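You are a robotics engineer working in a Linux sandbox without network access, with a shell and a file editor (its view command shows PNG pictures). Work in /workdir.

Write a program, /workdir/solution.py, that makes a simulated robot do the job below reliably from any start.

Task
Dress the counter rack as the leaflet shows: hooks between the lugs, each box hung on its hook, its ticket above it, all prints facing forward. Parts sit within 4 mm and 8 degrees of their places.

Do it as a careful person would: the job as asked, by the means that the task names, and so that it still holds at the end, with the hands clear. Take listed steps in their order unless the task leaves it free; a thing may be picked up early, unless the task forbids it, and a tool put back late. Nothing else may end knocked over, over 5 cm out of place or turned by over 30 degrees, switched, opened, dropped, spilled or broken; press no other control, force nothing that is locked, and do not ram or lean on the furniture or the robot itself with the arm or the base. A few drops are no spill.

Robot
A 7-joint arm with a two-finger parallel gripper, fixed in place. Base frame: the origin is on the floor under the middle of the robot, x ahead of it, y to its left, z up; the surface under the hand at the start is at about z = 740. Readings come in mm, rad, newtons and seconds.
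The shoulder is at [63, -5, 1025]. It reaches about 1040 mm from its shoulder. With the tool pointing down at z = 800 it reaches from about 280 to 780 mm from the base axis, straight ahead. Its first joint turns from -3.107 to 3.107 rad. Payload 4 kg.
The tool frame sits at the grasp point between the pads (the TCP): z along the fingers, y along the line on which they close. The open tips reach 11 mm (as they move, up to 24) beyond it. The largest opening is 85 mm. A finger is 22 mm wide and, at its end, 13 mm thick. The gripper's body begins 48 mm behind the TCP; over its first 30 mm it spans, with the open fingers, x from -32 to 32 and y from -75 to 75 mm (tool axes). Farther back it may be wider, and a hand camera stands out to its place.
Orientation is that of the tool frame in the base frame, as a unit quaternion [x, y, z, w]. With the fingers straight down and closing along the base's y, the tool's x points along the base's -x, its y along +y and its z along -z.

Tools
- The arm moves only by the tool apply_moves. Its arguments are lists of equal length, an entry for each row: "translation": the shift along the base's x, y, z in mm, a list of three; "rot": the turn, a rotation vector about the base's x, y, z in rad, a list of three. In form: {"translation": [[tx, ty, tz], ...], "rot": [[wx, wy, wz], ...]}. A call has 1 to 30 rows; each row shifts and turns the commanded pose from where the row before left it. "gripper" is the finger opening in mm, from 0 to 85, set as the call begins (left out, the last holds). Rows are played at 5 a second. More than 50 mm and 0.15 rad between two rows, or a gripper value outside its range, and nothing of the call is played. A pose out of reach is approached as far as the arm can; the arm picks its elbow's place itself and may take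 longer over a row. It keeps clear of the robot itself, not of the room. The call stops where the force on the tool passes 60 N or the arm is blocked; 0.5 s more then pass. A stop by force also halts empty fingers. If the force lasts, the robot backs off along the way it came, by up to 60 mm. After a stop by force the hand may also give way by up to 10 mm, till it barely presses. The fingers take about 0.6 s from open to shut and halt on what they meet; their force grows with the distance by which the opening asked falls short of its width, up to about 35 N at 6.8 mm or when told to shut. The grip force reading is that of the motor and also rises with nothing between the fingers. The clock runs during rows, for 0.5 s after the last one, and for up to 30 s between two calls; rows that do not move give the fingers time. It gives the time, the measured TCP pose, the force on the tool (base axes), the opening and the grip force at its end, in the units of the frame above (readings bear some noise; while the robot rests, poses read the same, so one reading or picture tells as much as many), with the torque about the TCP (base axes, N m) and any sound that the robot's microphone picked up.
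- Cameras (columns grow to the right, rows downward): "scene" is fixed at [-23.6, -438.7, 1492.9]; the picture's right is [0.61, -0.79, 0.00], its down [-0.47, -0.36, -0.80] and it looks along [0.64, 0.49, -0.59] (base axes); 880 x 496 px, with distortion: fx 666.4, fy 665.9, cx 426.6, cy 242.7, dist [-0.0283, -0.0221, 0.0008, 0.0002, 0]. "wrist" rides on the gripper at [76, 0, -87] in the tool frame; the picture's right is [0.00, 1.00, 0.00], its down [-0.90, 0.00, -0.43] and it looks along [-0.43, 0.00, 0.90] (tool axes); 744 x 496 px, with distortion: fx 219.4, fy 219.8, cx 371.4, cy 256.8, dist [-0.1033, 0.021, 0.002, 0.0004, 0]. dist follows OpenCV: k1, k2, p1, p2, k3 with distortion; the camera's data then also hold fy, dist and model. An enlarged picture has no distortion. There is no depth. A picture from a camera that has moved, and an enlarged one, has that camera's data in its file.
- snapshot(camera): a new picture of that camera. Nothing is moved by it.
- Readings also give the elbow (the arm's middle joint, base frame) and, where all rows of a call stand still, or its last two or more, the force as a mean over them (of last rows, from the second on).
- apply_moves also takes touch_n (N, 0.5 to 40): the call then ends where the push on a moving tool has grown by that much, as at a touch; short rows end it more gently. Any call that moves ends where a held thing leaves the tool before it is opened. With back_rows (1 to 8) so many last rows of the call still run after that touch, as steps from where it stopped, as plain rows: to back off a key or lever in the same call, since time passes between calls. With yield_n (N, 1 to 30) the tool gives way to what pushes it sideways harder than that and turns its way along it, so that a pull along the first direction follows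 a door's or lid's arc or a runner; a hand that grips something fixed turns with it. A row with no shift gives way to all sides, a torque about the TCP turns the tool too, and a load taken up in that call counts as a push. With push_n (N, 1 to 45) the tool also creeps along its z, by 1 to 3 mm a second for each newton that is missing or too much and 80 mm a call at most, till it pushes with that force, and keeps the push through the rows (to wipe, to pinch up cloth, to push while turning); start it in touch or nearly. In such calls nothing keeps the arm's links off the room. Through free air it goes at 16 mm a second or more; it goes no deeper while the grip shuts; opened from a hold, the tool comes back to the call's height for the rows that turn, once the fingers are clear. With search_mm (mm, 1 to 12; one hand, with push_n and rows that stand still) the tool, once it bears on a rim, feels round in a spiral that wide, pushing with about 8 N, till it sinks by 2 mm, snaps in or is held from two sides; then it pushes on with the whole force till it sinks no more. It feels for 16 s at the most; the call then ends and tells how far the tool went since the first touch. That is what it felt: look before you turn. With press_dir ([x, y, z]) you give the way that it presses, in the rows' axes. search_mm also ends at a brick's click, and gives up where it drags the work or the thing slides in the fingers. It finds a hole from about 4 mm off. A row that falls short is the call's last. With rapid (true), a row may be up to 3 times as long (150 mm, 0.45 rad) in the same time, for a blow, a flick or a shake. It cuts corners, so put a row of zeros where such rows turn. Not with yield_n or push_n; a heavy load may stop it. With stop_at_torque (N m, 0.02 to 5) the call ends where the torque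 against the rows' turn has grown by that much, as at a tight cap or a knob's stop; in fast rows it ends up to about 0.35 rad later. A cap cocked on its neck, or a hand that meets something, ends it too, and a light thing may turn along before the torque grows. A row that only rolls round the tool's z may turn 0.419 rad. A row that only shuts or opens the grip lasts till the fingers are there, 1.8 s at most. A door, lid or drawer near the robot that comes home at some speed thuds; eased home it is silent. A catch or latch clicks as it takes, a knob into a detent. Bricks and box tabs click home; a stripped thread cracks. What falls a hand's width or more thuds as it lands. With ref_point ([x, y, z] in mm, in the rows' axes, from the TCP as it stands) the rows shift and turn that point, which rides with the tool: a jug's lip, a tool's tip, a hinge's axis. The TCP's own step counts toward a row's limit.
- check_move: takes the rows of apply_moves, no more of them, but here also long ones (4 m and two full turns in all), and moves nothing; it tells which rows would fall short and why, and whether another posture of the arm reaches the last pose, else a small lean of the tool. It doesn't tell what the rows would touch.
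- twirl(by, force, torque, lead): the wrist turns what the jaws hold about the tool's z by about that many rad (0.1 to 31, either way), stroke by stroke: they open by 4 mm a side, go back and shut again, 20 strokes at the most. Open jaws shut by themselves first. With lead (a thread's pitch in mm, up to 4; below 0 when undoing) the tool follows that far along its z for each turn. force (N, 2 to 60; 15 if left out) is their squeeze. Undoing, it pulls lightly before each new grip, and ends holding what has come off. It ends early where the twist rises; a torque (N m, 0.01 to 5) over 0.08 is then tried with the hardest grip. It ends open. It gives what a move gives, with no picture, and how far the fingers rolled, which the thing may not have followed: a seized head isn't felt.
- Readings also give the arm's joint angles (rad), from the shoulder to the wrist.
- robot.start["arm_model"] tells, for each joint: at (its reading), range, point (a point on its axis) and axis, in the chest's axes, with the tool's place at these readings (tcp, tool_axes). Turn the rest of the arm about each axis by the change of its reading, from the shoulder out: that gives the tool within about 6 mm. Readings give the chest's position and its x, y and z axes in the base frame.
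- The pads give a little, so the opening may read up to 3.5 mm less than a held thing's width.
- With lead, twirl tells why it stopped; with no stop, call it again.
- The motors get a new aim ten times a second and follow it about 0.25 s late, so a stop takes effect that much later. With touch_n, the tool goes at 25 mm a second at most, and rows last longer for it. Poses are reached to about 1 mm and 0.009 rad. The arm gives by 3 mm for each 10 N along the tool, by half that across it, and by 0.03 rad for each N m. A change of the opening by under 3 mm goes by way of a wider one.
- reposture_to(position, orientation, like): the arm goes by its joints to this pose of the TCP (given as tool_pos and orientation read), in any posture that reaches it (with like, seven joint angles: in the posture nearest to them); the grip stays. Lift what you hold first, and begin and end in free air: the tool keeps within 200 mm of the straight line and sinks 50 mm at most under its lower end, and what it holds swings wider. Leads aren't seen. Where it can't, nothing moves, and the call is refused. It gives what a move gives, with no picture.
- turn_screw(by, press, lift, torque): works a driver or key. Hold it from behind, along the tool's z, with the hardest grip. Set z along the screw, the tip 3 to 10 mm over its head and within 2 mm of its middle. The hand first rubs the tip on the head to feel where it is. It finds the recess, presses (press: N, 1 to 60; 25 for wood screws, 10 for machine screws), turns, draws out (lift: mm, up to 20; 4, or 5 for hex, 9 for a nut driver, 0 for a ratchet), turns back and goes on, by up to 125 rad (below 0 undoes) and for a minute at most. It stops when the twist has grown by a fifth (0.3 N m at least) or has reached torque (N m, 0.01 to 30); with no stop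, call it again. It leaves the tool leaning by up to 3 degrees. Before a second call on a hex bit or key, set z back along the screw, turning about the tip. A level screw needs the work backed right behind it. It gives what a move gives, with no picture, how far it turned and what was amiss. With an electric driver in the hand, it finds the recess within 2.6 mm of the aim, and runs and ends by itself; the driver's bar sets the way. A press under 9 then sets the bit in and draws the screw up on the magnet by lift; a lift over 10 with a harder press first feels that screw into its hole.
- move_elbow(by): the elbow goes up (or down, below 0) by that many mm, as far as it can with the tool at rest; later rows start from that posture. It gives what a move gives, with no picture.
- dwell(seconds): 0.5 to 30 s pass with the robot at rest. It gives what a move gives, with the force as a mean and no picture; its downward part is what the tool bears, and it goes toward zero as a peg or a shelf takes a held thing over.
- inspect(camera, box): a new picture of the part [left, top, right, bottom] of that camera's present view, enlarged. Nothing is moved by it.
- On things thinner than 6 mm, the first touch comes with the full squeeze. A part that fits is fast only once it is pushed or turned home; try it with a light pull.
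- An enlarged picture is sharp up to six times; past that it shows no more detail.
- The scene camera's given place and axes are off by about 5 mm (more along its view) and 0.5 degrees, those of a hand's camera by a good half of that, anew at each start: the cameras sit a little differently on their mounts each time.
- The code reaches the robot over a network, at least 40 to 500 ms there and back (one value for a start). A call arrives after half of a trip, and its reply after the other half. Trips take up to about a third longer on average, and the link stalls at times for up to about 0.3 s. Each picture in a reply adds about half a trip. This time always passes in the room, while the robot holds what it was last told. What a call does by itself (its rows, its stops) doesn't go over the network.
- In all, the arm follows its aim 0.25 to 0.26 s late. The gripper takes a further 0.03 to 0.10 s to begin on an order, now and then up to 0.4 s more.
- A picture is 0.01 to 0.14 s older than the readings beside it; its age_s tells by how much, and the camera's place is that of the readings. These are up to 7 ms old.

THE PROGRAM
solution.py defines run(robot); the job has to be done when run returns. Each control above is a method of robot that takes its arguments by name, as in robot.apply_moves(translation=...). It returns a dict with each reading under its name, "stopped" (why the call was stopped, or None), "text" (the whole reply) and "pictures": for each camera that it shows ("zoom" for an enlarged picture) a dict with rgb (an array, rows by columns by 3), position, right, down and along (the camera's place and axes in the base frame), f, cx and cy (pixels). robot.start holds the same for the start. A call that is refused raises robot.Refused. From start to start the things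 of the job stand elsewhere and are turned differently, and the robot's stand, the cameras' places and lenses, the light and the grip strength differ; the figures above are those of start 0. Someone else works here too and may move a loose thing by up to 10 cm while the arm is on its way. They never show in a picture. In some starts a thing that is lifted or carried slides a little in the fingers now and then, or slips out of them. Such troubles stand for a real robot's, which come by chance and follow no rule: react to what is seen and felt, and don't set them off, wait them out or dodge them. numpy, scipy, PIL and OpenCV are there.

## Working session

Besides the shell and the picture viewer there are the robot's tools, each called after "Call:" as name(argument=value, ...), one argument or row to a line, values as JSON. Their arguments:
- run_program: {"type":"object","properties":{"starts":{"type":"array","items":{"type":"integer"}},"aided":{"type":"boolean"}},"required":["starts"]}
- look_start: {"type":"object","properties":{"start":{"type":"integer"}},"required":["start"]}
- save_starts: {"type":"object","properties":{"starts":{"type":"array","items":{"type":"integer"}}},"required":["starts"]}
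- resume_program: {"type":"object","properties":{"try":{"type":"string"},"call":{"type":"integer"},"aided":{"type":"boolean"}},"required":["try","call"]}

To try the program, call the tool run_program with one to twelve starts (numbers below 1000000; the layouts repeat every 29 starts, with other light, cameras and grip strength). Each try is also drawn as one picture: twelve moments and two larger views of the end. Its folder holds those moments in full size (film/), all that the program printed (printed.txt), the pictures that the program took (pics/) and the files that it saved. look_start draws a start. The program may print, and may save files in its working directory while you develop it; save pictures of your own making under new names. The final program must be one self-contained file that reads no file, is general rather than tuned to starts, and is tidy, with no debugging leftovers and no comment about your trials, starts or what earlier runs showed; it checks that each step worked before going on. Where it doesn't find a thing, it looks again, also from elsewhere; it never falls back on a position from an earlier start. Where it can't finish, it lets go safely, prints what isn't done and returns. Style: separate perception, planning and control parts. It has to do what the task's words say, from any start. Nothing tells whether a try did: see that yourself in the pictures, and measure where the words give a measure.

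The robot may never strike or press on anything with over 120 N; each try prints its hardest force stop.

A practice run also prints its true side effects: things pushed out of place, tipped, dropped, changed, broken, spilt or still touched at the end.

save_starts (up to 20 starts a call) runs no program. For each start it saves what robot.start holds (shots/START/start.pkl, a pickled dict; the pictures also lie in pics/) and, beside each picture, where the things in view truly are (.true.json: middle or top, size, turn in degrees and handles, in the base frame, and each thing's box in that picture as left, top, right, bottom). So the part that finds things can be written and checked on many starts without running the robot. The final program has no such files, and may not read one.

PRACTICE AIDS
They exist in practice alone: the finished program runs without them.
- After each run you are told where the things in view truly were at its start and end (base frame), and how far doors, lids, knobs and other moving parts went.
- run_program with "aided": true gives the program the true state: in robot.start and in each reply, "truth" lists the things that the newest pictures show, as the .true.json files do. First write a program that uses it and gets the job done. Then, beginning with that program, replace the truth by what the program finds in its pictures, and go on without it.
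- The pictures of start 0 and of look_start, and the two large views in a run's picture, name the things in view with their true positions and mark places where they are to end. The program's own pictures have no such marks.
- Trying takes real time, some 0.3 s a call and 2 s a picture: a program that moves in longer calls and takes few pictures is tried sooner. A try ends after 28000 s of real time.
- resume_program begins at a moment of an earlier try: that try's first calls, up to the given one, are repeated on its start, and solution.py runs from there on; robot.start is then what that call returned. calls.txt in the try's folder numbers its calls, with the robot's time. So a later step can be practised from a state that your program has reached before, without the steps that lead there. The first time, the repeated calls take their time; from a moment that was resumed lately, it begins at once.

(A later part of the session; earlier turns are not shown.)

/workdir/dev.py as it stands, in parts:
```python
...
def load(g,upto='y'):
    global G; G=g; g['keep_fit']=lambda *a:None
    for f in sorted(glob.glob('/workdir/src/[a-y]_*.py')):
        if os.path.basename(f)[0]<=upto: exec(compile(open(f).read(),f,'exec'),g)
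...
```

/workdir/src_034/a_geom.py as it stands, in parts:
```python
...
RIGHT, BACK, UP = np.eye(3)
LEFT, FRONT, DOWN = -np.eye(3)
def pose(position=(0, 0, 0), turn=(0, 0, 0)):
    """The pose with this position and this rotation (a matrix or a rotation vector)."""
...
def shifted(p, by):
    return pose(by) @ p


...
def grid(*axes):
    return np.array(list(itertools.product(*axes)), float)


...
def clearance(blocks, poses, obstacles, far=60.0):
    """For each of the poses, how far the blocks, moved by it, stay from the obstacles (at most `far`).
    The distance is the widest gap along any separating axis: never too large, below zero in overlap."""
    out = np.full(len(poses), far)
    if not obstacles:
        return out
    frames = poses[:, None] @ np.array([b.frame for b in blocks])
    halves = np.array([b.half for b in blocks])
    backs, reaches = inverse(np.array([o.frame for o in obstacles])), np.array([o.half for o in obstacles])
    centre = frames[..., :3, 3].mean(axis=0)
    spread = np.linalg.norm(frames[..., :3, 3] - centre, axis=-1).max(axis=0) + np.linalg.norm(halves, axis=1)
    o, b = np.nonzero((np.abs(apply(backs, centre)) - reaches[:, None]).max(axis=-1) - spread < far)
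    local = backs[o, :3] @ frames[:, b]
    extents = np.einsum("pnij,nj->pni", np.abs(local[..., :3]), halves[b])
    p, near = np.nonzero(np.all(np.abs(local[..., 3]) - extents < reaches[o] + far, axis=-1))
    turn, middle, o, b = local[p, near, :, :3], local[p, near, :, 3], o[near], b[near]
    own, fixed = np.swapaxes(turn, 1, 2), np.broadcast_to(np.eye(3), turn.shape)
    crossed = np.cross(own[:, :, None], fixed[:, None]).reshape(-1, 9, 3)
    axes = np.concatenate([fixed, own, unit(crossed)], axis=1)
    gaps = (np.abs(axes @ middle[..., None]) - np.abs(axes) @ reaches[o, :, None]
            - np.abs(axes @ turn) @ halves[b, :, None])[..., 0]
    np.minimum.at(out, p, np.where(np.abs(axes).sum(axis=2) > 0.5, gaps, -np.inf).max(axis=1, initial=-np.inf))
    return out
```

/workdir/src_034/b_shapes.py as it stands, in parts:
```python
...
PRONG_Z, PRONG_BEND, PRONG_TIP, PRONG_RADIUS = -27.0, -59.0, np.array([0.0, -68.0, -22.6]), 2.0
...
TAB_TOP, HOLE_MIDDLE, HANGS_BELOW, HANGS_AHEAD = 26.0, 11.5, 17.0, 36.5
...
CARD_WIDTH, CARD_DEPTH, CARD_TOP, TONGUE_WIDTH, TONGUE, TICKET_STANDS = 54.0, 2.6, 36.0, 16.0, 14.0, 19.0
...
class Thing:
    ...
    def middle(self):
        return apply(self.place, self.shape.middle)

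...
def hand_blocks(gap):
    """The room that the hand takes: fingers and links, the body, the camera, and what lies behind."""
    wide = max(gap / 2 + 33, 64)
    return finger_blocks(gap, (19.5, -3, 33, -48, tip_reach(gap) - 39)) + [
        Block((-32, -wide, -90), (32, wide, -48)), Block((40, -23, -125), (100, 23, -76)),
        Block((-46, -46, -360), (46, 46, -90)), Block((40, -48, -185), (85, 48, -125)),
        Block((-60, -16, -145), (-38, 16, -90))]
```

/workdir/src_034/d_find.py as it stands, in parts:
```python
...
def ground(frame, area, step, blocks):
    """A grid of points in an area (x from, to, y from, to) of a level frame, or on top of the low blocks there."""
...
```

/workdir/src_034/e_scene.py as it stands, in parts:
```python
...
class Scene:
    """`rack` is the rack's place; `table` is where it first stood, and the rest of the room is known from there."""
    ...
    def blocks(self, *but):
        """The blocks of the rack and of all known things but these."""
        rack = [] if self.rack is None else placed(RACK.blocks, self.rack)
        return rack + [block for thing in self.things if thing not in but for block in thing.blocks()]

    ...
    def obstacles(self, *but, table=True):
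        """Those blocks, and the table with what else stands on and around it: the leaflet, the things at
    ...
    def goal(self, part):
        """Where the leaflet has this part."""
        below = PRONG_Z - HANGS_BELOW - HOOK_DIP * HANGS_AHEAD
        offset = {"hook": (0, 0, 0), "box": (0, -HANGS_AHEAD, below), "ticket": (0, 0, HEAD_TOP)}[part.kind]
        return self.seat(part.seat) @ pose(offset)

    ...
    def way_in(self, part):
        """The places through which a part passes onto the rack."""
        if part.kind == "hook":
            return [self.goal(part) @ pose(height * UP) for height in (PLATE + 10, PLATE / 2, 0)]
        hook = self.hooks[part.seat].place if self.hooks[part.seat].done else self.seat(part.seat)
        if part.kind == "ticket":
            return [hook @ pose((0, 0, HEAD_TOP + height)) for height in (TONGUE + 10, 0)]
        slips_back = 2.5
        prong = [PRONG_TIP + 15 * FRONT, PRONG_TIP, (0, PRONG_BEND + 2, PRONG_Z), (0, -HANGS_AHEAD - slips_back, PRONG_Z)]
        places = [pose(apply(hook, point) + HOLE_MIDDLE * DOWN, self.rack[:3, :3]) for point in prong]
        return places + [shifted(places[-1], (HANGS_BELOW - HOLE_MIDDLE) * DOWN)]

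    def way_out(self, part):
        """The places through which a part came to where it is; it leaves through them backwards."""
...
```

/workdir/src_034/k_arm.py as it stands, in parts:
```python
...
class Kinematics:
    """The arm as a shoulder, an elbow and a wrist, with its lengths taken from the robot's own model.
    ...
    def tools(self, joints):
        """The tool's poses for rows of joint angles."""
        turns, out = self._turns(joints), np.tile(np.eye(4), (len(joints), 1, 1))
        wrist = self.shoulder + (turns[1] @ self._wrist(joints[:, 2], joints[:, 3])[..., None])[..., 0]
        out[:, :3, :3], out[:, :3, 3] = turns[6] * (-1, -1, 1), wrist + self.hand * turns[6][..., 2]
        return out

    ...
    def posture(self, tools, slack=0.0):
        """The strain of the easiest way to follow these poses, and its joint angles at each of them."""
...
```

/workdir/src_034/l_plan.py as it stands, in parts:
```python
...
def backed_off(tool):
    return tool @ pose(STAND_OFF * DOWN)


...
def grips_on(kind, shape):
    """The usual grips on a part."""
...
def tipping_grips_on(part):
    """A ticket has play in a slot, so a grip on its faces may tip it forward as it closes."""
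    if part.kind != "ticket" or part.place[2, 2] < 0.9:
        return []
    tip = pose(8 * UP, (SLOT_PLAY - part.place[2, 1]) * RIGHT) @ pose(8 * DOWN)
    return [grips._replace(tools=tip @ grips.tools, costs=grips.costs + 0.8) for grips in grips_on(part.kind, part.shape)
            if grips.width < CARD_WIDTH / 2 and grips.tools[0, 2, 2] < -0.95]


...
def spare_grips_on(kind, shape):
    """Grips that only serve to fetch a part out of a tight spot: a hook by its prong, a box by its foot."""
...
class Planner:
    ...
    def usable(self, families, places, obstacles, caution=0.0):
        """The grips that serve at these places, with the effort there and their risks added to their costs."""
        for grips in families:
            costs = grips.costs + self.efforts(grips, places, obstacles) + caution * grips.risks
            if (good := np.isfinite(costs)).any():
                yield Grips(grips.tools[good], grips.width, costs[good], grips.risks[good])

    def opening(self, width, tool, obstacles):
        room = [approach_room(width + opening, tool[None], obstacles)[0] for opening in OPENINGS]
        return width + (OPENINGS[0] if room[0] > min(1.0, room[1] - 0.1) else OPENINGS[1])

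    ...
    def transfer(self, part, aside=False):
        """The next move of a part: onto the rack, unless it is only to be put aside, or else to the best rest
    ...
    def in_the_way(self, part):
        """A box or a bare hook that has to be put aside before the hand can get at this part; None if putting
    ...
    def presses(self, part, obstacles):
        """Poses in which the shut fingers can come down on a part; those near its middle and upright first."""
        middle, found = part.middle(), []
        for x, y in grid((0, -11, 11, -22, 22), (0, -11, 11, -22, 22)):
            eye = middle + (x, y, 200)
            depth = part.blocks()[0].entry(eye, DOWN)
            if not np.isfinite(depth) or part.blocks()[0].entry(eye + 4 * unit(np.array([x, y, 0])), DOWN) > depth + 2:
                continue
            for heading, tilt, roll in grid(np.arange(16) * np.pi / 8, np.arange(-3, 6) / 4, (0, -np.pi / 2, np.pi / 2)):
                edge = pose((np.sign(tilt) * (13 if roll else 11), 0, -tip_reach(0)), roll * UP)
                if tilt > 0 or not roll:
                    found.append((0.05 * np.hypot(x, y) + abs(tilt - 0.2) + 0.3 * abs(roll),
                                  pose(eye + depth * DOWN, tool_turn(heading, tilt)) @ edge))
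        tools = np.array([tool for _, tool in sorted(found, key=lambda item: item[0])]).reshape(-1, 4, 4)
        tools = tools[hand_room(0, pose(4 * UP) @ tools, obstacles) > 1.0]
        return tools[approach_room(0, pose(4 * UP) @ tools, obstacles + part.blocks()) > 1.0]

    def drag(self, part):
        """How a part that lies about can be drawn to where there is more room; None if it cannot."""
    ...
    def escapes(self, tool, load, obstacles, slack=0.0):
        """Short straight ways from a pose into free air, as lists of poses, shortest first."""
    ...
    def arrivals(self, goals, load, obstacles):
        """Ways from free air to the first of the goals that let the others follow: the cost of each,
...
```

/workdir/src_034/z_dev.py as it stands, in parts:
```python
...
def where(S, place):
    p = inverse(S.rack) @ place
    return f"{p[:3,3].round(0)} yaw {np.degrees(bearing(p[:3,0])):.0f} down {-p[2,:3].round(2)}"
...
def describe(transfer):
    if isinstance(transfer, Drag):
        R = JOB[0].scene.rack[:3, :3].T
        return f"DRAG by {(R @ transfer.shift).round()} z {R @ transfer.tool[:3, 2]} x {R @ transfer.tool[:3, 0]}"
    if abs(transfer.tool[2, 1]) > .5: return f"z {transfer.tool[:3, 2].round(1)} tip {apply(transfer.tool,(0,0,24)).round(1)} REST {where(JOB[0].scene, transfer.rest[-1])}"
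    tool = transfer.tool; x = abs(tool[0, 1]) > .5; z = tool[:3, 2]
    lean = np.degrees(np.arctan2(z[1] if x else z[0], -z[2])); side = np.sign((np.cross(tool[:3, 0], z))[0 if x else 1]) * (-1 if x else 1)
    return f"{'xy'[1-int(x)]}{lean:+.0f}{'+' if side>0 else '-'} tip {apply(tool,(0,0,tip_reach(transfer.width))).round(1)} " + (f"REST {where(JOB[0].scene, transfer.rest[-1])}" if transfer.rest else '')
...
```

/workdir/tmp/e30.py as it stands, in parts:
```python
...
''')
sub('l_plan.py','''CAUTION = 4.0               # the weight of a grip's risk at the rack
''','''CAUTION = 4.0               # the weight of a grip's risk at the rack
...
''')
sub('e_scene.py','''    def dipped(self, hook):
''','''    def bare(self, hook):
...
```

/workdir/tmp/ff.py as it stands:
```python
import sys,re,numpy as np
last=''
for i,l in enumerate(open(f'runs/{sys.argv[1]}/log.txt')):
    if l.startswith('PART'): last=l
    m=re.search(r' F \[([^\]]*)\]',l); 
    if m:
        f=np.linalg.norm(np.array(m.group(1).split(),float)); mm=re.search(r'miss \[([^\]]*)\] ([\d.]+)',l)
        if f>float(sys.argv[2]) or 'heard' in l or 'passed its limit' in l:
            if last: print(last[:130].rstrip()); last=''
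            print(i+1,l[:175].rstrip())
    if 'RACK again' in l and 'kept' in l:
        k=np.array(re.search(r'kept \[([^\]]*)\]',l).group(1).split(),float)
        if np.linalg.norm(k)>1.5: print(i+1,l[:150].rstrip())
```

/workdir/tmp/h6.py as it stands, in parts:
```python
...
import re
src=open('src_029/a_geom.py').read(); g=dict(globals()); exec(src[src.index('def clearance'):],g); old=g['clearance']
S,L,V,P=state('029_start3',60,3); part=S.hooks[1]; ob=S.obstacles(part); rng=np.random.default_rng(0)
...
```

```bash
cd /workdir; cat > tmp/e1.py <<'E'
from tmp.ed import *
sub('a_geom.py','''    if not obstacles:
        return out''','''    if not obstacles or not len(poses):
        return out''')
sub('e_scene.py','''        slips_back = 2.5
        prong = [PRONG_TIP + 15 * FRONT, PRONG_TIP, (0, PRONG_BEND + 2, PRONG_Z), (0, -HANGS_AHEAD - slips_back, PRONG_Z)]
''','''        slips_back = 2.5
        prong = [PRONG_TIP + 15 * FRONT, PRONG_TIP, (0, PRONG_BEND + 2, PRONG_Z),
                 (0, -HANGS_AHEAD - slips_back, PRONG_Z)]
''')
sub('l_plan.py','''    return [grips._replace(tools=tip @ grips.tools, costs=grips.costs + 0.8) for grips in grips_on(part.kind, part.shape)
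            if grips.width < CARD_WIDTH / 2 and grips.tools[0, 2, 2] < -0.95]
''','''    from_above = [grips for grips in grips_on(part.kind, part.shape) if grips.tools[0, 2, 2] < -0.95]
    return [grips._replace(tools=tip @ grips.tools, costs=grips.costs + 0.8)
            for grips in from_above if grips.width < CARD_WIDTH / 2]
''')
sub('l_plan.py','''            for heading, tilt, roll in grid(np.arange(16) * np.pi / 8, np.arange(-3, 6) / 4, (0, -np.pi / 2, np.pi / 2)):
''','''            for heading, tilt, roll in turns:
''')
sub('l_plan.py','''        middle, found = part.middle(), []
''','''        middle, found = part.middle(), []
        turns = grid(np.arange(16) * np.pi / 8, np.arange(-3, 6) / 4, (0, -np.pi / 2, np.pi / 2))
''')
E
python3 -m tmp.e1; python3 build.py; cat > tmp/fz0.py <<'E'
import pickle,glob,re
out={}
for d in sorted(glob.glob('runs/02[3-9]_*')+glob.glob('runs/03[014]_*')):
    lay=int(re.findall(r'start(\d+)',d)[0])%29
    try:
        with open(d+'/views.pkl','rb') as f:
            while True:
                v=pickle.load(f)
                if all(p is not None for p in v['places'].values()):
                    out[lay]=(v['rack'],v['places']); break
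    except (EOFError,FileNotFoundError): pass
pickle.dump(out,open('tmp/layouts.pkl','wb')); print(sorted(out))
E
python3 tmp/fz0.py; cat > tmp/fz.py <<'E'
import sys,traceback; sys.path.insert(0,'/workdir')
from tmp.g2 import *
LAY=pickle.load(open('tmp/layouts.pkl','rb'))
def make(seed):
    r=np.random.default_rng(seed); lay=int(r.choice(sorted(LAY)))
    K=Kinematics(pickle.load(open('shots/0/start.pkl','rb')))
    S=Scene(); S.rack=S.table=LAY[lay][0]
    for t in S.things: t.place=LAY[lay][1][t.name]
    order=[S.parts[3*k+i] for k in range(3) for i in r.permutation(3)]
    n=r.integers(9); part=order[n]
    for p in order[:n]: p.place=S.goal(p); p.done=True
    for _ in range(200):
        x,y=(r.uniform(-170,170),r.uniform(-140,90)) if r.random()<.7 else (r.uniform(-330,330),r.uniform(-230,60))
        spot=ground(S.rack,(x,x,y,y),1.0,S.blocks(part))[0,0]
        place=pose(spot,r.uniform(-3.14,3.14)*UP) @ part.fallen[r.integers(len(part.fallen))]
        if clearance(part.shape.blocks,shifted(place,.5*UP)[None],S.blocks(part))[0]>0: break
    part.place=place
    return lay,S,Planner(K,S),part
if __name__=='__main__':
  for seed in range(int(sys.argv[1]),int(sys.argv[2])):
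    lay,S,P,part=make(seed); t0=time.time()
    try:
        m=P.transfer(part)
        if m:
            res=describe(m.tool)+(' REST' if m.rest else '')
            g=part.place@m.tool; P.arrivals([backed_off(g),g,S.way_out(part)[0]@m.tool],hand_blocks(round(P.opening(m.width,g,S.obstacles(part)))),S.obstacles())
        elif m:=P.drag(part):
            res='DRAG'; a=shifted(m.tool,6*UP); P.arrivals([backed_off(a),a,shifted(a,m.shift)],hand_blocks(0),S.obstacles())
        elif o:=P.in_the_way(part): res='ASIDE '+o.name+(' ok' if P.transfer(o,aside=True) else ' NOT')
        else: res='NONE'
    except Trouble as e: res='TROUBLE '+str(e)
    except Exception: res='CRASH '+traceback.format_exc()
    print(seed,lay,part.name,where(S,part.place),res,f'{time.time()-t0:.0f}s',flush=True)
E
(OMP_NUM_THREADS=1 OPENBLAS_NUM_THREADS=1 nice -n 15 python3 -m tmp.fz 0 150 > tmp/fz.log 2>&1 &) ; sleep 20; cat tmp/fz.log
```

```text
2201 lines
[0, 1, 3, 4, 5, 6, 7, 8, 9, 10, 11, 13, 14, 16, 17, 18, 19, 20, 21, 24, 28]
```

Call:
run_program(
  starts=[58,60,67,72],
)

```text
start 58: the program ran to its end; ended at 1301 s after 554 calls; force stops 0; side effects: none; picture: runs/035_start58/film.png
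truly, at the start (base frame, mm): display hook middle [578.0, 370.0, 787.0], turned -86.0 degrees; crayon box middle [618.0, -196.0, 797.0], turned -47.0 degrees; hook ticket middle [733.0, -241.0, 770.0], turned -114.0 degrees; display hook middle [581.0, 316.0, 787.0], turned -86.0 degrees; chalk box middle [522.0, 117.0, 793.0], turned 42.0 degrees; hook ticket middle [763.0, -255.0, 770.0], turned -114.0 degrees; display hook middle [584.0, 262.0, 787.0], turned -86.0 degrees; paper clip box middle [448.0, -50.0, 784.0], turned -100.0 degrees; hook ticket middle [698.0, -225.0, 770.0], turned -114.0 degrees; hook holder middle [600.0, 318.0, 768.0], turned -86.0 degrees; number two tile middle [480.0, 527.0, 776.0], turned -90.0 degrees; number one tile middle [552.0, 553.0, 776.0], turned -90.0 degrees; number five tile middle [480.0, 579.0, 776.0], turned -90.0 degrees; counter rack middle [668.0, 45.0, 835.0], turned -90.0 degrees; number nine tile middle [552.0, 605.0, 776.0], turned -90.0 degrees; tile holder middle [516.0, 605.0, 750.0], turned -90.0 degrees
truly, at the end (base frame, mm): display hook middle [659.0, 136.0, 915.0], turned -90.0 degrees; crayon box middle [653.0, 136.0, 849.0], turned -90.0 degrees; hook ticket middle [688.0, 136.0, 954.0], turned -90.0 degrees; display hook middle [659.0, -45.0, 915.0], turned -90.0 degrees; chalk box middle [653.0, 45.0, 853.0], turned -90.0 degrees; hook ticket middle [689.0, 46.0, 954.0], turned -90.0 degrees; display hook middle [659.0, 45.0, 915.0], turned -90.0 degrees; paper clip box middle [655.0, -45.0, 862.0], turned -91.0 degrees; hook ticket middle [688.0, -45.0, 954.0], turned -90.0 degrees; counter rack middle [668.0, 45.0, 835.0], turned -90.0 degrees
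Looking again: a part slipped from the fingers
The rack is dressed.

start 60: the program ran to its end; ended at 938 s after 447 calls; force stops 0; side effects: none; picture: runs/035_start60/film.png
truly, at the start (base frame, mm): display hook middle [108.0, 490.0, 787.0], turned -23.0 degrees; crayon box middle [337.0, 268.0, 797.0], turned -23.0 degrees; hook ticket middle [541.0, 232.0, 770.0], turned -41.0 degrees; display hook middle [158.0, 469.0, 787.0], turned -23.0 degrees; chalk box middle [407.0, 279.0, 793.0], turned -64.0 degrees; hook ticket middle [563.0, 257.0, 770.0], turned -41.0 degrees; display hook middle [207.0, 448.0, 787.0], turned -23.0 degrees; paper clip box middle [360.0, 344.0, 784.0], turned -53.0 degrees; hook ticket middle [516.0, 203.0, 770.0], turned -41.0 degrees; hook holder middle [165.0, 487.0, 768.0], turned -23.0 degrees; number two tile middle [-33.0, 641.0, 776.0], turned -45.0 degrees
truly, at the end (base frame, mm): display hook middle [435.0, 427.0, 915.0], turned -45.0 degrees; crayon box middle [368.0, 488.0, 849.0], turned -45.0 degrees; hook ticket middle [391.0, 512.0, 954.0], turned -44.0 degrees; display hook middle [371.0, 491.0, 915.0], turned -45.0 degrees; chalk box middle [432.0, 424.0, 853.0], turned -45.0 degrees; hook ticket middle [456.0, 447.0, 954.0], turned -45.0 degrees; display hook middle [498.0, 364.0, 915.0], turned -45.0 degrees; paper clip box middle [493.0, 359.0, 862.0], turned -45.0 degrees; hook ticket middle [519.0, 384.0, 954.0], turned -45.0 degrees; counter rack middle [441.0, 434.0, 835.0], turned -45.0 degrees; hook holder middle [165.0, 486.0, 768.0], turned -23.0 degrees; ticket holder middle [541.0, 231.0, 749.0], turned -40.0 degrees
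The rack is dressed.

start 67: the program ran to its end; ended at 872 s after 381 calls; force stops 0; side effects: none; picture: runs/035_start67/film.png
truly, at the start (base frame, mm): display hook middle [171.0, 535.0, 787.0], turned -46.0 degrees; crayon box middle [494.0, 287.0, 797.0], turned -52.0 degrees; hook ticket middle [692.0, 375.0, 770.0], turned -71.0 degrees; display hook middle [208.0, 496.0, 787.0], turned -46.0 degrees; chalk box middle [334.0, 421.0, 793.0], turned -122.0 degrees; hook ticket middle [724.0, 386.0, 770.0], turned -71.0 degrees; display hook middle [246.0, 457.0, 787.0], turned -46.0 degrees; paper clip box middle [377.0, 378.0, 784.0], turned 89.0 degrees; hook ticket middle [656.0, 362.0, 770.0], turned -71.0 degrees; pen carton middle [643.0, 14.0, 748.0], turned 39.0 degrees
truly, at the end (base frame, mm): display hook middle [370.0, 562.0, 915.0], turned -45.0 degrees; crayon box middle [367.0, 558.0, 849.0], turned -45.0 degrees; hook ticket middle [391.0, 583.0, 954.0], turned -45.0 degrees; display hook middle [434.0, 499.0, 915.0], turned -45.0 degrees; chalk box middle [431.0, 496.0, 853.0], turned -45.0 degrees; hook ticket middle [454.0, 519.0, 954.0], turned -45.0 degrees; display hook middle [498.0, 434.0, 915.0], turned -45.0 degrees; paper clip box middle [495.0, 430.0, 862.0], turned -46.0 degrees; hook ticket middle [519.0, 455.0, 954.0], turned -45.0 degrees; hook holder middle [222.0, 509.0, 768.0], turned -47.0 degrees; counter rack middle [441.0, 505.0, 835.0], turned -45.0 degrees
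The rack is dressed.

start 72: the program ran to its end; ended at 1004 s after 415 calls; force stops 0; side effects: none; picture: runs/035_start72/film.png
truly, at the start (base frame, mm): display hook middle [587.0, 422.0, 787.0], turned -108.0 degrees; crayon box middle [479.0, -82.0, 797.0], turned -87.0 degrees; hook ticket middle [676.0, -137.0, 770.0], turned -84.0 degrees; display hook middle [570.0, 371.0, 787.0], turned -108.0 degrees; chalk box middle [512.0, 143.0, 793.0], turned -96.0 degrees; hook ticket middle [710.0, -134.0, 770.0], turned -84.0 degrees; display hook middle [553.0, 320.0, 787.0], turned -108.0 degrees; paper clip box middle [582.0, -110.0, 784.0], turned -69.0 degrees; hook ticket middle [638.0, -142.0, 770.0], turned -84.0 degrees; counter rack middle [668.0, 95.0, 835.0], turned -90.0 degrees; hook holder middle [588.0, 365.0, 768.0], turned -108.0 degrees
truly, at the end (base frame, mm): display hook middle [659.0, 4.0, 915.0], turned -90.0 degrees; crayon box middle [654.0, 185.0, 849.0], turned -90.0 degrees; hook ticket middle [689.0, 184.0, 954.0], turned -90.0 degrees; display hook middle [659.0, 95.0, 915.0], turned -90.0 degrees; chalk box middle [653.0, 95.0, 853.0], turned -90.0 degrees; hook ticket middle [688.0, 94.0, 954.0], turned -90.0 degrees; display hook middle [659.0, 185.0, 915.0], turned -90.0 degrees; paper clip box middle [654.0, 4.0, 862.0], turned -90.0 degrees; hook ticket middle [688.0, 4.0, 954.0], turned -90.0 degrees; counter rack middle [668.0, 95.0, 835.0], turned -90.0 degrees
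The rack is dressed.
```

```bash
cd /workdir; for s in 58 60 67 72; do echo == $s; grep "^PART\|^TROUBLE\|^NO GRIP\|^END\|LOST\|REFUSED" runs/035_start$s/log.txt | grep -v "down \[-\?0\.\S* \+-\?0\.\S* \+-1\. *\] [xy]" | cut -c1-150; python3 tmp/ff.py 035_start$s 7 | cut -c1-170 | head; done; cut -c1-150 tmp/fz.log
```

```text
== 58
PART right hook [-273.  -79.   56.] yaw 3 down [ 0.   -0.03 -1.  ] y+0+ tip [  0.   0. -14.] 
      LOST t=291.7 at [ 92.2  -0.4 269.9] miss [0. 0. 0.] 0.000 F [-0.2  0.3 -0.8] gap 0.0  the held thing left the tool; the commanded pose is now th
TROUBLE a part slipped from the fingers
PART right hook [-67. -58.  15.] yaw -165 down [-0.    1.   -0.01] DRAG by [ -85. -147.    0.] z [ 0.78  0.32 -0.54] x [-0.39  0.92  0.  ]
PART right hook [-87. -99.  12.] yaw -167 down [0.07 0.95 0.29] z [-0.8  0.6 -0. ] tip [ -0.3 -43.  -27. ] REST [ 259. -192.   14.] yaw 6 down [-1.  -
PART right hook [ 257. -195.   12.] yaw 15 down [-1.   -0.06 -0.01] y-23+ tip [ 5.4  0.  -0.1] 
PART left hook [-327.  -80.   56.] yaw 4 down [ 0.   -0.03 -1.  ] y-11- tip [ -2.7   0.  -13.7] 
PART green box [ -71. -170.   80.] yaw 133 down [ 0.  0. -1.] x+23+ tip [  0.    3.8 -31.2] 
PART blue ticket [271.   8.  18.] yaw -24 down [ 0.01 -0.05 -1.  ] x+23+ tip [0.  4.2 9.8] 
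PART red ticket [286.  42.  18.] yaw -23 down [ 0.01  0.04 -1.  ] x+23+ tip [0.  4.2 9.8] 
PART green ticket [300.  74.  18.] yaw -23 down [ 0.02 -0.05 -1.  ] x+23+ tip [0.  4.2 9.8] 
END 1300.5 real 1684 [('right hook', 4)]
PART right hook [-273.  -79.   56.] yaw 3 down [ 0.   -0.03 -1.  ] y+0+ tip [  0.   0. -14.]
135       LOST t=291.7 at [ 92.2  -0.4 269.9] miss [0. 0. 0.] 0.000 F [-0.2  0.3 -0.8] gap 0.0  the held thing left the tool; the commanded pose is now the measured one h
PART right hook [-67. -58.  15.] yaw -165 down [-0.    1.   -0.01] DRAG by [ -85. -147.    0.] z [ 0.78  0.32 -0.54] x [-0.39  0.9
210       move t=496.9 at [-162.  -214.8   25.8] miss [  2.2   0.  -17.8] 0.006 F [ 2.6 -1.   6.5] gap 0.0 {'push_n': 5.0, 'press_dir': [-0.0, -0.0, -1.0]}
== 60
PART right hook [-187. -148.   56.] yaw 22 down [ 0.   -0.01 -1.  ] y+0+ tip [  0.   0. -14.] 
PART left hook [-237. -168.   56.] yaw 21 down [ 0.   -0.01 -1.  ] y+0+ tip [  0.   0. -14.] 
PART middle hook [-287. -188.   56.] yaw 21 down [ 0.01 -0.01 -1.  ] y+0+ tip [  0.   0. -14.] 
PART red box [  44. -214.   88.] yaw 22 down [ 0. -0. -1.] x+11+ tip [  0.    2.  -31.8] 
PART blue box [ 90. -40. 139.] yaw 0 down [ 0. -0. -1.] x+23+ tip [  0.    3.8 -31.2] 
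PART blue ticket [ 217. -133.   19.] yaw 4 down [ 0.   -0.04 -1.  ] x+23+ tip [0.  4.2 9.8] 
PART red ticket [214. -95.  19.] yaw 4 down [ 0.    0.05 -1.  ] x+23+ tip [0.  4.2 9.8] 
PART green ticket [211. -61.  19.] yaw 4 down [ 0.01 -0.05 -1.  ] x+23+ tip [0.  4.2 9.8] 
END 938.4 real 1193 [('blue box', 2)]
== 67
PART left hook [-211. -160.   56.] yaw -1 down [ 0.01 -0.01 -1.  ] y-23- tip [ -4.6   0.  -11.1] 
PART green box [ -16. -156.   80.] yaw -76 down [ 0.  0. -1.] x+23+ tip [  0.    3.8 -31.2] 
PART blue ticket [253.  29.  19.] yaw -26 down [ 0.   -0.03 -1.  ] x+23+ tip [0.  4.2 9.8] 
PART red ticket [270.  63.  19.] yaw -26 down [ 0.01 -0.02 -1.  ] x+23+ tip [0.  4.2 9.8] 
PART green ticket [284.  95.  19.] yaw -26 down [ 0.01 -0.05 -1.  ] x+23+ tip [0.  4.2 9.8] 
END 872.1 real 1136 []
== 72
PART left hook [-215. -108.   56.] yaw -19 down [ 0.   -0.01 -1.  ] y-11- tip [ -2.7   0.  -13.7] 
PART middle hook [-266.  -91.   56.] yaw -18 down [ 0.01 -0.01 -1.  ] y+0+ tip [  0.   0. -14.] 
PART right hook [-317.  -74.   56.] yaw -18 down [ 0.01 -0.01 -1.  ] y+0+ tip [  0.   0. -14.] 
PART red box [ 179. -212.   88.] yaw 3 down [ 0.  0. -1.] x+11+ tip [  0.    2.  -31.8] 
PART green box [ -47. -179.   80.] yaw -6 down [ 0.  0. -1.] x+23+ tip [  0.    3.8 -31.2] 
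PART green ticket [229.  20.  19.] yaw 7 down [ 0.01 -0.04 -1.  ] x+23+ tip [0.  4.2 9.8] 
END 1003.9 real 1175 []
0 20 left hook [ 76. -22.  25.] yaw 61 down [-0.    0.82 -0.57] x+101+ REST 89s
1 10 right hook [115. -38.  22.] yaw -22 down [-1.  -0.1  0. ] y-68- REST 75s
2 20 red box [-78. -27.  35.] yaw 49 down [ 1. -0. -0.] y+124+ REST 101s
3 20 left hook [-37. -21.  25.] yaw -160 down [ 0. -0.  1.] x+158+ REST 115s
4 18 red box [ 30. -58.  17.] yaw 45 down [-0. -1. -0.] DRAG 22s
5 17 blue ticket [ -48. -135.    1.] yaw -73 down [-0.  1. -0.] DRAG 22s
6 10 red ticket [ 76. -58.  10.] yaw 110 down [-0.  1. -0.] DRAG 16s
7 24 left hook [-334.    5.   14.] yaw 113 down [-1.  -0.1  0. ] z[-0.8 -0.6  0. ] REST 55s
8 18 blue ticket [-105.  -87.   10.] yaw -68 down [-0.  1. -0.] DRAG 7s
9 9 red box [ 188. -138.   88.] yaw 119 down [-0. -0. -1.] x+23+ 4s
10 19 left hook [-122.   27.   16.] yaw 168 down [-0.  1. -0.] ASIDE green box ok 53s
11 3 right hook [ 139. -124.   17.] yaw -88 down [-0.    0.82 -0.57] x+34+ 1s
12 14 right hook [-97.  21.  22.] yaw 36 down [ 1.  -0.1  0. ] NONE 12s
13 21 middle hook [115. -45.  25.] yaw 96 down [-0.    0.82 -0.57] DRAG 1s
14 4 blue box [59. 31. 34.] yaw 168 down [ 1. -0. -0.] ASIDE right hook ok 69s
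15 24 left hook [-120.   25.   25.] yaw -145 down [ 0. -0.  1.] ASIDE green box ok 42s
16 13 green box [28. -1. 19.] yaw 99 down [-0.  1. -0.] ASIDE blue box ok 66s
17 18 green box [-79. -38.  19.] yaw 85 down [-0.  1. -0.] DRAG 12s
18 21 green ticket [ 67. -10.  10.] yaw 81 down [-0.  1. -0.] ASIDE blue box ok 49s
19 14 left hook [ -45. -114.   18.] yaw 131 down [-0.   -0.52  0.85] y-146+ REST 74s
20 21 blue box [-106.  -84.   19.] yaw -64 down [-0. -1. -0.] x-56- REST 45s
21 7 right hook [-81. -32.  43.] yaw -176 down [-0.  -0.1 -1. ] x-56- REST 63s
22 19 red box [-54.  56.  35.] yaw 17 down [ 1. -0. -0.] NONE 35s
23 0 left hook [-197. -167.   17.] yaw -12 down [ 0. -0.  1.] x-135+ REST 64s
24 9 green box [-235.  -28.   25.] yaw 160 down [-1. -0. -0.] y-79+ REST 39s
25 11 blue box [-135.   81.   26.] yaw -167 down [ 1. -0. -0.] ASIDE middle hook ok 66s
26 21 red ticket [ 41. -30.  10.] yaw -29 down [-0. -1. -0.] DRAG 6s
27 0 left hook [-109.  -70.   25.] yaw -111 down [-0.    0.82 -0.57] x+45- 1s
28 16 right hook [136.  80.   7.] yaw 102 down [-0.  1. -0.] NONE 20s
29 24 left hook [90.  3. 16.] yaw -96 down [-0.  1. -0.] ASIDE right hook ok 55s
30 3 blue ticket [-117. -180.    1.] yaw 9 down [-0. -1. -0.] x-90- REST 75s
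31 13 blue box [ 4. 71. 11.] yaw 119 down [-0.  1. -0.] x+90- REST 37s
32 21 green ticket [317. -51.   1.] yaw -151 down [-0. -1. -0.] DRAG 8s
33 21 right hook [-51.  42.  22.] yaw 21 down [-1.  -0.1  0. ] ASIDE left hook ok 53s
34 1 left hook [251.  31.  35.] yaw 53 down [-0.  -0.1 -1. ] y+11+ 1s
35 3 middle hook [-13.  77.   7.] yaw 157 down [-0.  1. -0.] x+90- REST 48s
36 9 green ticket [-76. -50.  10.] yaw 102 down [-0. -1. -0.] TROUBLE there is no way in 7s
37 4 red ticket [-10.  69.   1.] yaw 24 down [-0.  1. -0.] NONE 184s
38 6 blue ticket [  5. -31.  10.] yaw 11 down [-0. -1. -0.] x-23+ REST 88s
```

```bash
cd /workdir; for d in runs/02[0-9]_* runs/03[0145]_*; do grep -q "^DROP" $d/log.txt 2>/dev/null && continue; awk -v d=$d '/LOST/{l=$0; sub(/.* at /,"",l); sub(/ miss.*/,"",l); w=1} /^PART/{ if(w){print d, last, "lost at", l, "->", substr($0,6,75); w=0}; last=$2" "$3}' $d/log.txt 2>/dev/null; done | cut -c6-170; grep -n "JUDGE blue box" runs/035_start60/log.txt
```

```text
022_start27 red ticket lost at [ 197.3 -106.5  191.2] -> red ticket [205. -70.  19.] yaw -5 down [-0. -1. -0.] x-45- tip [ 0.   0.7 
027_start32 red box lost at [  85.7 -125.4  226.1] -> red box [ 159. -137.   88.] yaw -10 down [-0.  0. -1.] x+11+ tip [  0.    2
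028_start37 blue ticket lost at [208.6 -20.3 220.4] -> blue ticket [232.  -5.  20.] yaw -18 down [-0.  1.  0.] x+101+ tip [-0.  -1
028_start37 blue ticket lost at [ 241.7 -202.5  180.9] -> blue ticket [ 220. -183.    1.] yaw -135 down [ 0.  1. -0.] x+90+ tip [ 0. 
028_start37 blue ticket lost at [ 268.5 -142.7  214.3] -> blue ticket [ 218. -164.    1.] yaw -119 down [ 0. -1.  0.] x-135+ tip [ 0.
028_start37 blue ticket lost at [ 251.2 -214.8   36.8] -> blue ticket [ 254. -218.    1.] yaw -136 down [ 0. -1.  0.] x-135+ tip [ 0.
028_start42 right hook lost at [ 89.5  -0.1 269.4] -> green box [ -32. -220.   80.] yaw 21 down [ 0.  0. -1.] x+11+ tip [  0.    
030_start3 red ticket lost at [ 93.   32.  267.8] -> red ticket [115.  62.   1.] yaw 12 down [-0.  1. -0.] x+90+ tip [ 0.  1. 20
030_start37 green box lost at [  1.2 -90.3 144.4] -> green box [   1. -103.   80.] yaw -1 down [-0.  0. -1.] x+23+ tip [  0.    
030_start42 left hook lost at [-202.3 -122.9  198.1] -> left hook [-200. -124.   56.] yaw 6 down [-0.   -0.02 -1.  ] y+0+ tip [  0.
030_start6 red box lost at [  18.  -131.1  221.7] -> red box [ 100. -164.   88.] yaw 13 down [ 0.  0. -1.] x+23+ tip [  0.    3.
031_start48 green box lost at [  1.7 -83.1 139.7] -> green box [  2. -84.  88.] yaw 0 down [-0.  0. -1.] x+23+ tip [  0.    3.8 
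031_start66 right hook lost at [ 82.1 -18.2 278.4] -> right hook [-41.  12.  20.] yaw 38 down [-1.    0.   -0.01] z [-0.9  0.4  0
031_start66 right hook lost at [  1.3 -95.3 170.2] -> right hook [-32.  -6.  20.] yaw 23 down [-1.    0.   -0.01] z [-0.9  0.4  0
031_start66 red box lost at [  79.  -155.2  232.4] -> red box [ 190. -248.    9.] yaw 42 down [ 0. -1. -0.] x-45- tip [  0.   0. 
031_start66 red box lost at [ 236.2 -211.5  253.6] -> red box [114. -73.  18.] yaw -166 down [ 0.01 -0.99 -0.1 ] x-101+ tip [ -0.
034_start50 right hook lost at [ 90.8  -2.  263.9] -> right hook [  32. -165.    7.] yaw -10 down [ 0.  1. -0.] z [ 0.  1. -0.] t
034_start50 green box lost at [ -0.3 -88.4 137.5] -> green box [ -2. -83.  88.] yaw -2 down [-0.  0. -1.] x+23+ tip [  0.    3.8
035_start58 right hook lost at [ 92.2  -0.4 269.9] -> right hook [-67. -58.  15.] yaw -165 down [-0.    1.   -0.01] DRAG by [ -85
295:  JUDGE blue box 0.73 misfit 0.95 [-0.1 -3.1 -0.2] [ 0.2 -0.1  0.3]
311:  JUDGE blue box 0.77 misfit 1.20 [ 0.4 -3.8 -0.7] [0.3 0.  0.3]
345:  JUDGE blue box 0.88 misfit 1.00 [ 0.4 -2.6 -0.5] [-1.7 -0.1 -0.1]
361:  JUDGE blue box 0.77 misfit 0.65 [ 0.4 -1.6 -0.7] [-1.1 -0.1 -0.2]
533:  JUDGE blue box 0.79 misfit 0.56 [ 0.2 -1.6 -0.2] [-0.6  0.  -0.3]
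```

```bash
cd /workdir; for r in 035_start58 034_start50 028_start42; do n=$(grep -n LOST runs/$r/log.txt | head -1 | cut -d: -f1); sed -n "$((n-14)),${n}p" runs/$r/log.txt | cut -c1-150; echo; done
```

```text
      picture 18 f=1292 real 488
    fit right hook pics [18] score 0.71 sup 0.93 moved [-0.3  1.5  0.1] [-1.7 -0.3  0.6] 
      move t=270.6 at [-274.4  -78.6  117.6] miss [-1.4  1.   1.3] 0.003 F [ 0.4 -0.5  0.7] gap 31.1  
      move t=273.6 at [-273.8  -77.2   65.1] miss [ 0.   0.6 -1.2] 0.003 F [-0.5  0.4 -0.5] gap 31.1 {'touch_n': 4.0} 
      picture 19 f=794 real 496
    fit right hook pics [19] score 0.59 sup 0.93 moved [-0.2  0.2 -0. ] [-0.   0.2  0.5] 
      move t=277.0 at [-272.7  -76.4   66.3] miss [ 0.6 -0.7  0. ] 0.006 F [-0.1 -0.3 -1. ] gap 31.1 {'touch_n': 4.0} 
      grip t=278.6 at [-272.7  -76.4   66.4] miss [0. 0. 0.] 0.000 F [-0.4 -0.5 -0.2] gap 14.8 0 
      grip t=280.1 at [-272.7  -76.4   66.4] miss [0. 0. 0.] 0.000 F [-0.5  0.1  0.4] gap 14.8 0 
      move t=281.9 at [-272.4  -76.5  109.9] miss [-0.1 -0.3 -0.5] 0.000 F [0.2 0.1 0. ] gap 14.8  
  WEIGHS [-0.2, 0.01, -0.23]
      picture 20 f=901 real 513
    held right hook pics [20] score 0.58 sup 0.94 moved [-0.4  0.6 -0.7] [-0.  -1.   0.1] 
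      move t=288.8 at [-271.5  -78.8  246.7] miss [-2.1 -0.9  2.3] 0.002 F [-0.9 -0.5 -0.6] gap 14.8  
      LOST t=291.7 at [ 92.2  -0.4 269.9] miss [0. 0. 0.] 0.000 F [-0.2  0.3 -0.8] gap 0.0  the held thing left the tool; the commanded pose is now th

      picture 23 f=753 real 392
    fit right hook pics [23] score 0.72 sup 0.64 moved [-0.1 -0.1 -0.4] [ 0.5 -0.5 -0.3] 
      move t=253.2 at [-229.9 -160.1   87.8] miss [ 0.5 -0.3  0.6] 0.005 F [-0.5 -0.1  0. ] gap 42.2 {'touch_n': 4.0} 
      grip t=254.8 at [-229.9 -160.2   87.6] miss [0. 0. 0.] 0.000 F [0.  0.2 0.3] gap 25.8 0 
      grip t=256.3 at [-230.  -160.3   87.6] miss [0. 0. 0.] 0.000 F [0.5 0.  0.4] gap 25.8 0 
      move t=258.1 at [-229.5 -161.8  131.1] miss [-1.5 -0.5 -0.5] 0.003 F [ 0.2  0.5 -0.5] gap 25.8  
  WEIGHS [-0.01, -0.08, -0.13]
      picture 24 f=835 real 404
    held right hook pics [24] score 0.67 sup 0.87 moved [-0.  -0.6 -1.4] [-0.1  0.3  0.4] 
      move t=264.8 at [-229.5 -161.1  221.9] miss [0.6 0.  1.2] 0.000 F [ 0.4  0.3 -0.7] gap 25.8  
      swing t=269.1 at [ 90.2 -19.9 292.9] miss [ 0.  -0.  -0.1] 0.003 F [ 0.3 -0.3 -1. ] gap 25.8 [-0.01  0.89 -0.04  0.58  0.04  1.26 -0.02] off 0.0
      picture 25 f=468 real 415
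  RACK again 0.78 0.97 [ 0.2  0.1 -0.2] [ 0. -0. -0.] 
      move t=273.5 at [ 91.   -1.9 263.8] miss [ 0.1 -1.1  0.8] 0.003 F [ 0.1 -0.7  0.1] gap 25.8  
      LOST t=274.6 at [ 90.8  -2.  263.9] miss [0. 0. 0.] 0.000 F [-0.5  0.1  0.6] gap 0.0   heard: thud

      grip t=332.2 at [-308.9 -135.   136. ] miss [0. 0. 0.] 0.000 F [0.4 0.5 0. ] gap 30.5 30.8 
      picture 22 f=1292 real 1512
    fit right hook pics [22] score 0.73 sup 0.93 moved [-0.1 -1.5 -0.2] [0.7 0.4 0.3] 
      move t=339.1 at [-309.4 -137.3  114.7] miss [ 0.1  0.3 -1. ] 0.009 F [-0.4 -0.8 -0.2] gap 30.5  
      move t=342.7 at [-310.8 -137.9   65.9] miss [-1.8 -0.2  0.2] 0.003 F [-0.1 -1.2  0.8] gap 30.5 {'touch_n': 4.0} 
      picture 23 f=772 real 1529
    fit right hook pics [23] score 0.60 sup 0.90 moved [-0.4 -0.   0. ] [0.  0.3 0.2] 
      move t=349.6 at [-310.1 -137.1   66.2] miss [-0.4 -0.4  0.4] 0.003 F [-0.2 -0.2 -0.1] gap 30.5 {'touch_n': 4.0} 
      grip t=352.3 at [-309.4 -136.5   66.2] miss [0. 0. 0.] 0.000 F [-0.6 -0.6  0.1] gap 14.8 0 
      grip t=354.8 at [-309.4 -136.5   66.2] miss [0. 0. 0.] 0.000 F [ 0.1 -0.3 -0.3] gap 14.8 0 
      move t=357.7 at [-310.  -137.   109.6] miss [-0.8 -0.  -0.6] 0.003 F [-0.8  0.6  0.1] gap 14.8  
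      picture 24 f=862 real 1566
    held right hook pics [24] score 0.61 sup 0.89 moved [ 0.4 -0.1  0.8] [-0.3 -0.7 -0.4] 
      move t=366.9 at [-309.4 -135.6  244.7] miss [1.4 0.5 0.3] 0.000 F [ 0.5  1.4 -0.8] gap 14.8  
      LOST t=371.5 at [ 89.5  -0.1 269.4] miss [0. 0. 0.] 0.000 F [ 0.7  0.2 -0.8] gap 0.0  
```

```bash
cd /workdir; cat > tmp/fz2.py <<'E'
from tmp.fz import *
for seed in eval(sys.argv[1]):
    lay,S,P,part=make(seed); t0=time.time()
    import copy
    print(seed,lay,part.name,where(S,part.place),'dist',np.linalg.norm(part.middle()[:2]).round(),'done',[p.name for p in S.parts if p.done])
    for strip in (0,1):
        if strip:
            S.things=[t for t in S.things if not (t.done and t.kind!='hook')]
        ob=S.obstacles(part)
        tools=P.presses(part,ob)
        st=np.array([P.kinematics.posture([backed_off(t),t])[0] for t in tools])
        esc=[bool(P.escapes(shifted(backed_off(t),6*UP),hand_blocks(0),S.obstacles())) for t in tools[st<2][:20]]
        fams=grips_on(part.kind,part.shape)+spare_grips_on(part.kind,part.shape)
        us=list(P.usable(fams,S.way_out(part),ob))
        print('  strip',strip,'presses',len(tools),'reach',np.isfinite(st).sum(),(st<2).sum(),'escapes',sum(esc),'usable grips',len(us),f'{time.time()-t0:.0f}s',flush=True)
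E
OMP_NUM_THREADS=1 python3 -m tmp.fz2 "[12,22,28,36,37]"; tail -n +40 tmp/fz.log | cut -c1-130
```

```text
12 14 right hook [-97.  21.  22.] yaw 36 down [ 1.  -0.1  0. ] dist 729.0 done ['middle hook']
  strip 0 presses 2 reach 0 0 escapes 0 usable grips 0 5s
  strip 1 presses 2 reach 0 0 escapes 0 usable grips 0 6s
22 19 red box [-54.  56.  35.] yaw 17 down [ 1. -0. -0.] dist 685.0 done ['left hook', 'middle hook', 'right hook', 'green box', 'blue box']
  strip 0 presses 29 reach 0 0 escapes 0 usable grips 0 4s
  strip 1 presses 29 reach 0 0 escapes 0 usable grips 0 5s
28 16 right hook [136.  80.   7.] yaw 102 down [-0.  1. -0.] dist 769.0 done ['middle hook']
  strip 0 presses 26 reach 6 6 escapes 0 usable grips 4 1s
  strip 1 presses 26 reach 6 6 escapes 0 usable grips 4 3s
36 9 green ticket [-76. -50.  10.] yaw 102 down [-0. -1. -0.] dist 653.0 done ['left hook', 'middle hook', 'right hook', 'red box', 'green box', 'blue box', 'red ticket', 'blue ticket']
  strip 0 presses 20 reach 20 20 escapes 20 usable grips 0 7s
  strip 1 presses 70 reach 70 70 escapes 20 usable grips 0 11s
37 4 red ticket [-10.  69.   1.] yaw 24 down [-0.  1. -0.] dist 791.0 done ['left hook', 'middle hook', 'right hook', 'red box', 'green box', 'blue box']
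  strip 0 presses 395 reach 16 16 escapes 2 usable grips 0 9s
  strip 1 presses 395 reach 16 16 escapes 2 usable grips 0 14s
39 28 blue ticket [105.  21.  10.] yaw -58 down [-0. -1. -0.] NONE 25s
40 13 middle hook [144. -31.  25.] yaw 167 down [ 0. -0.  1.] x+146- REST 43s
```

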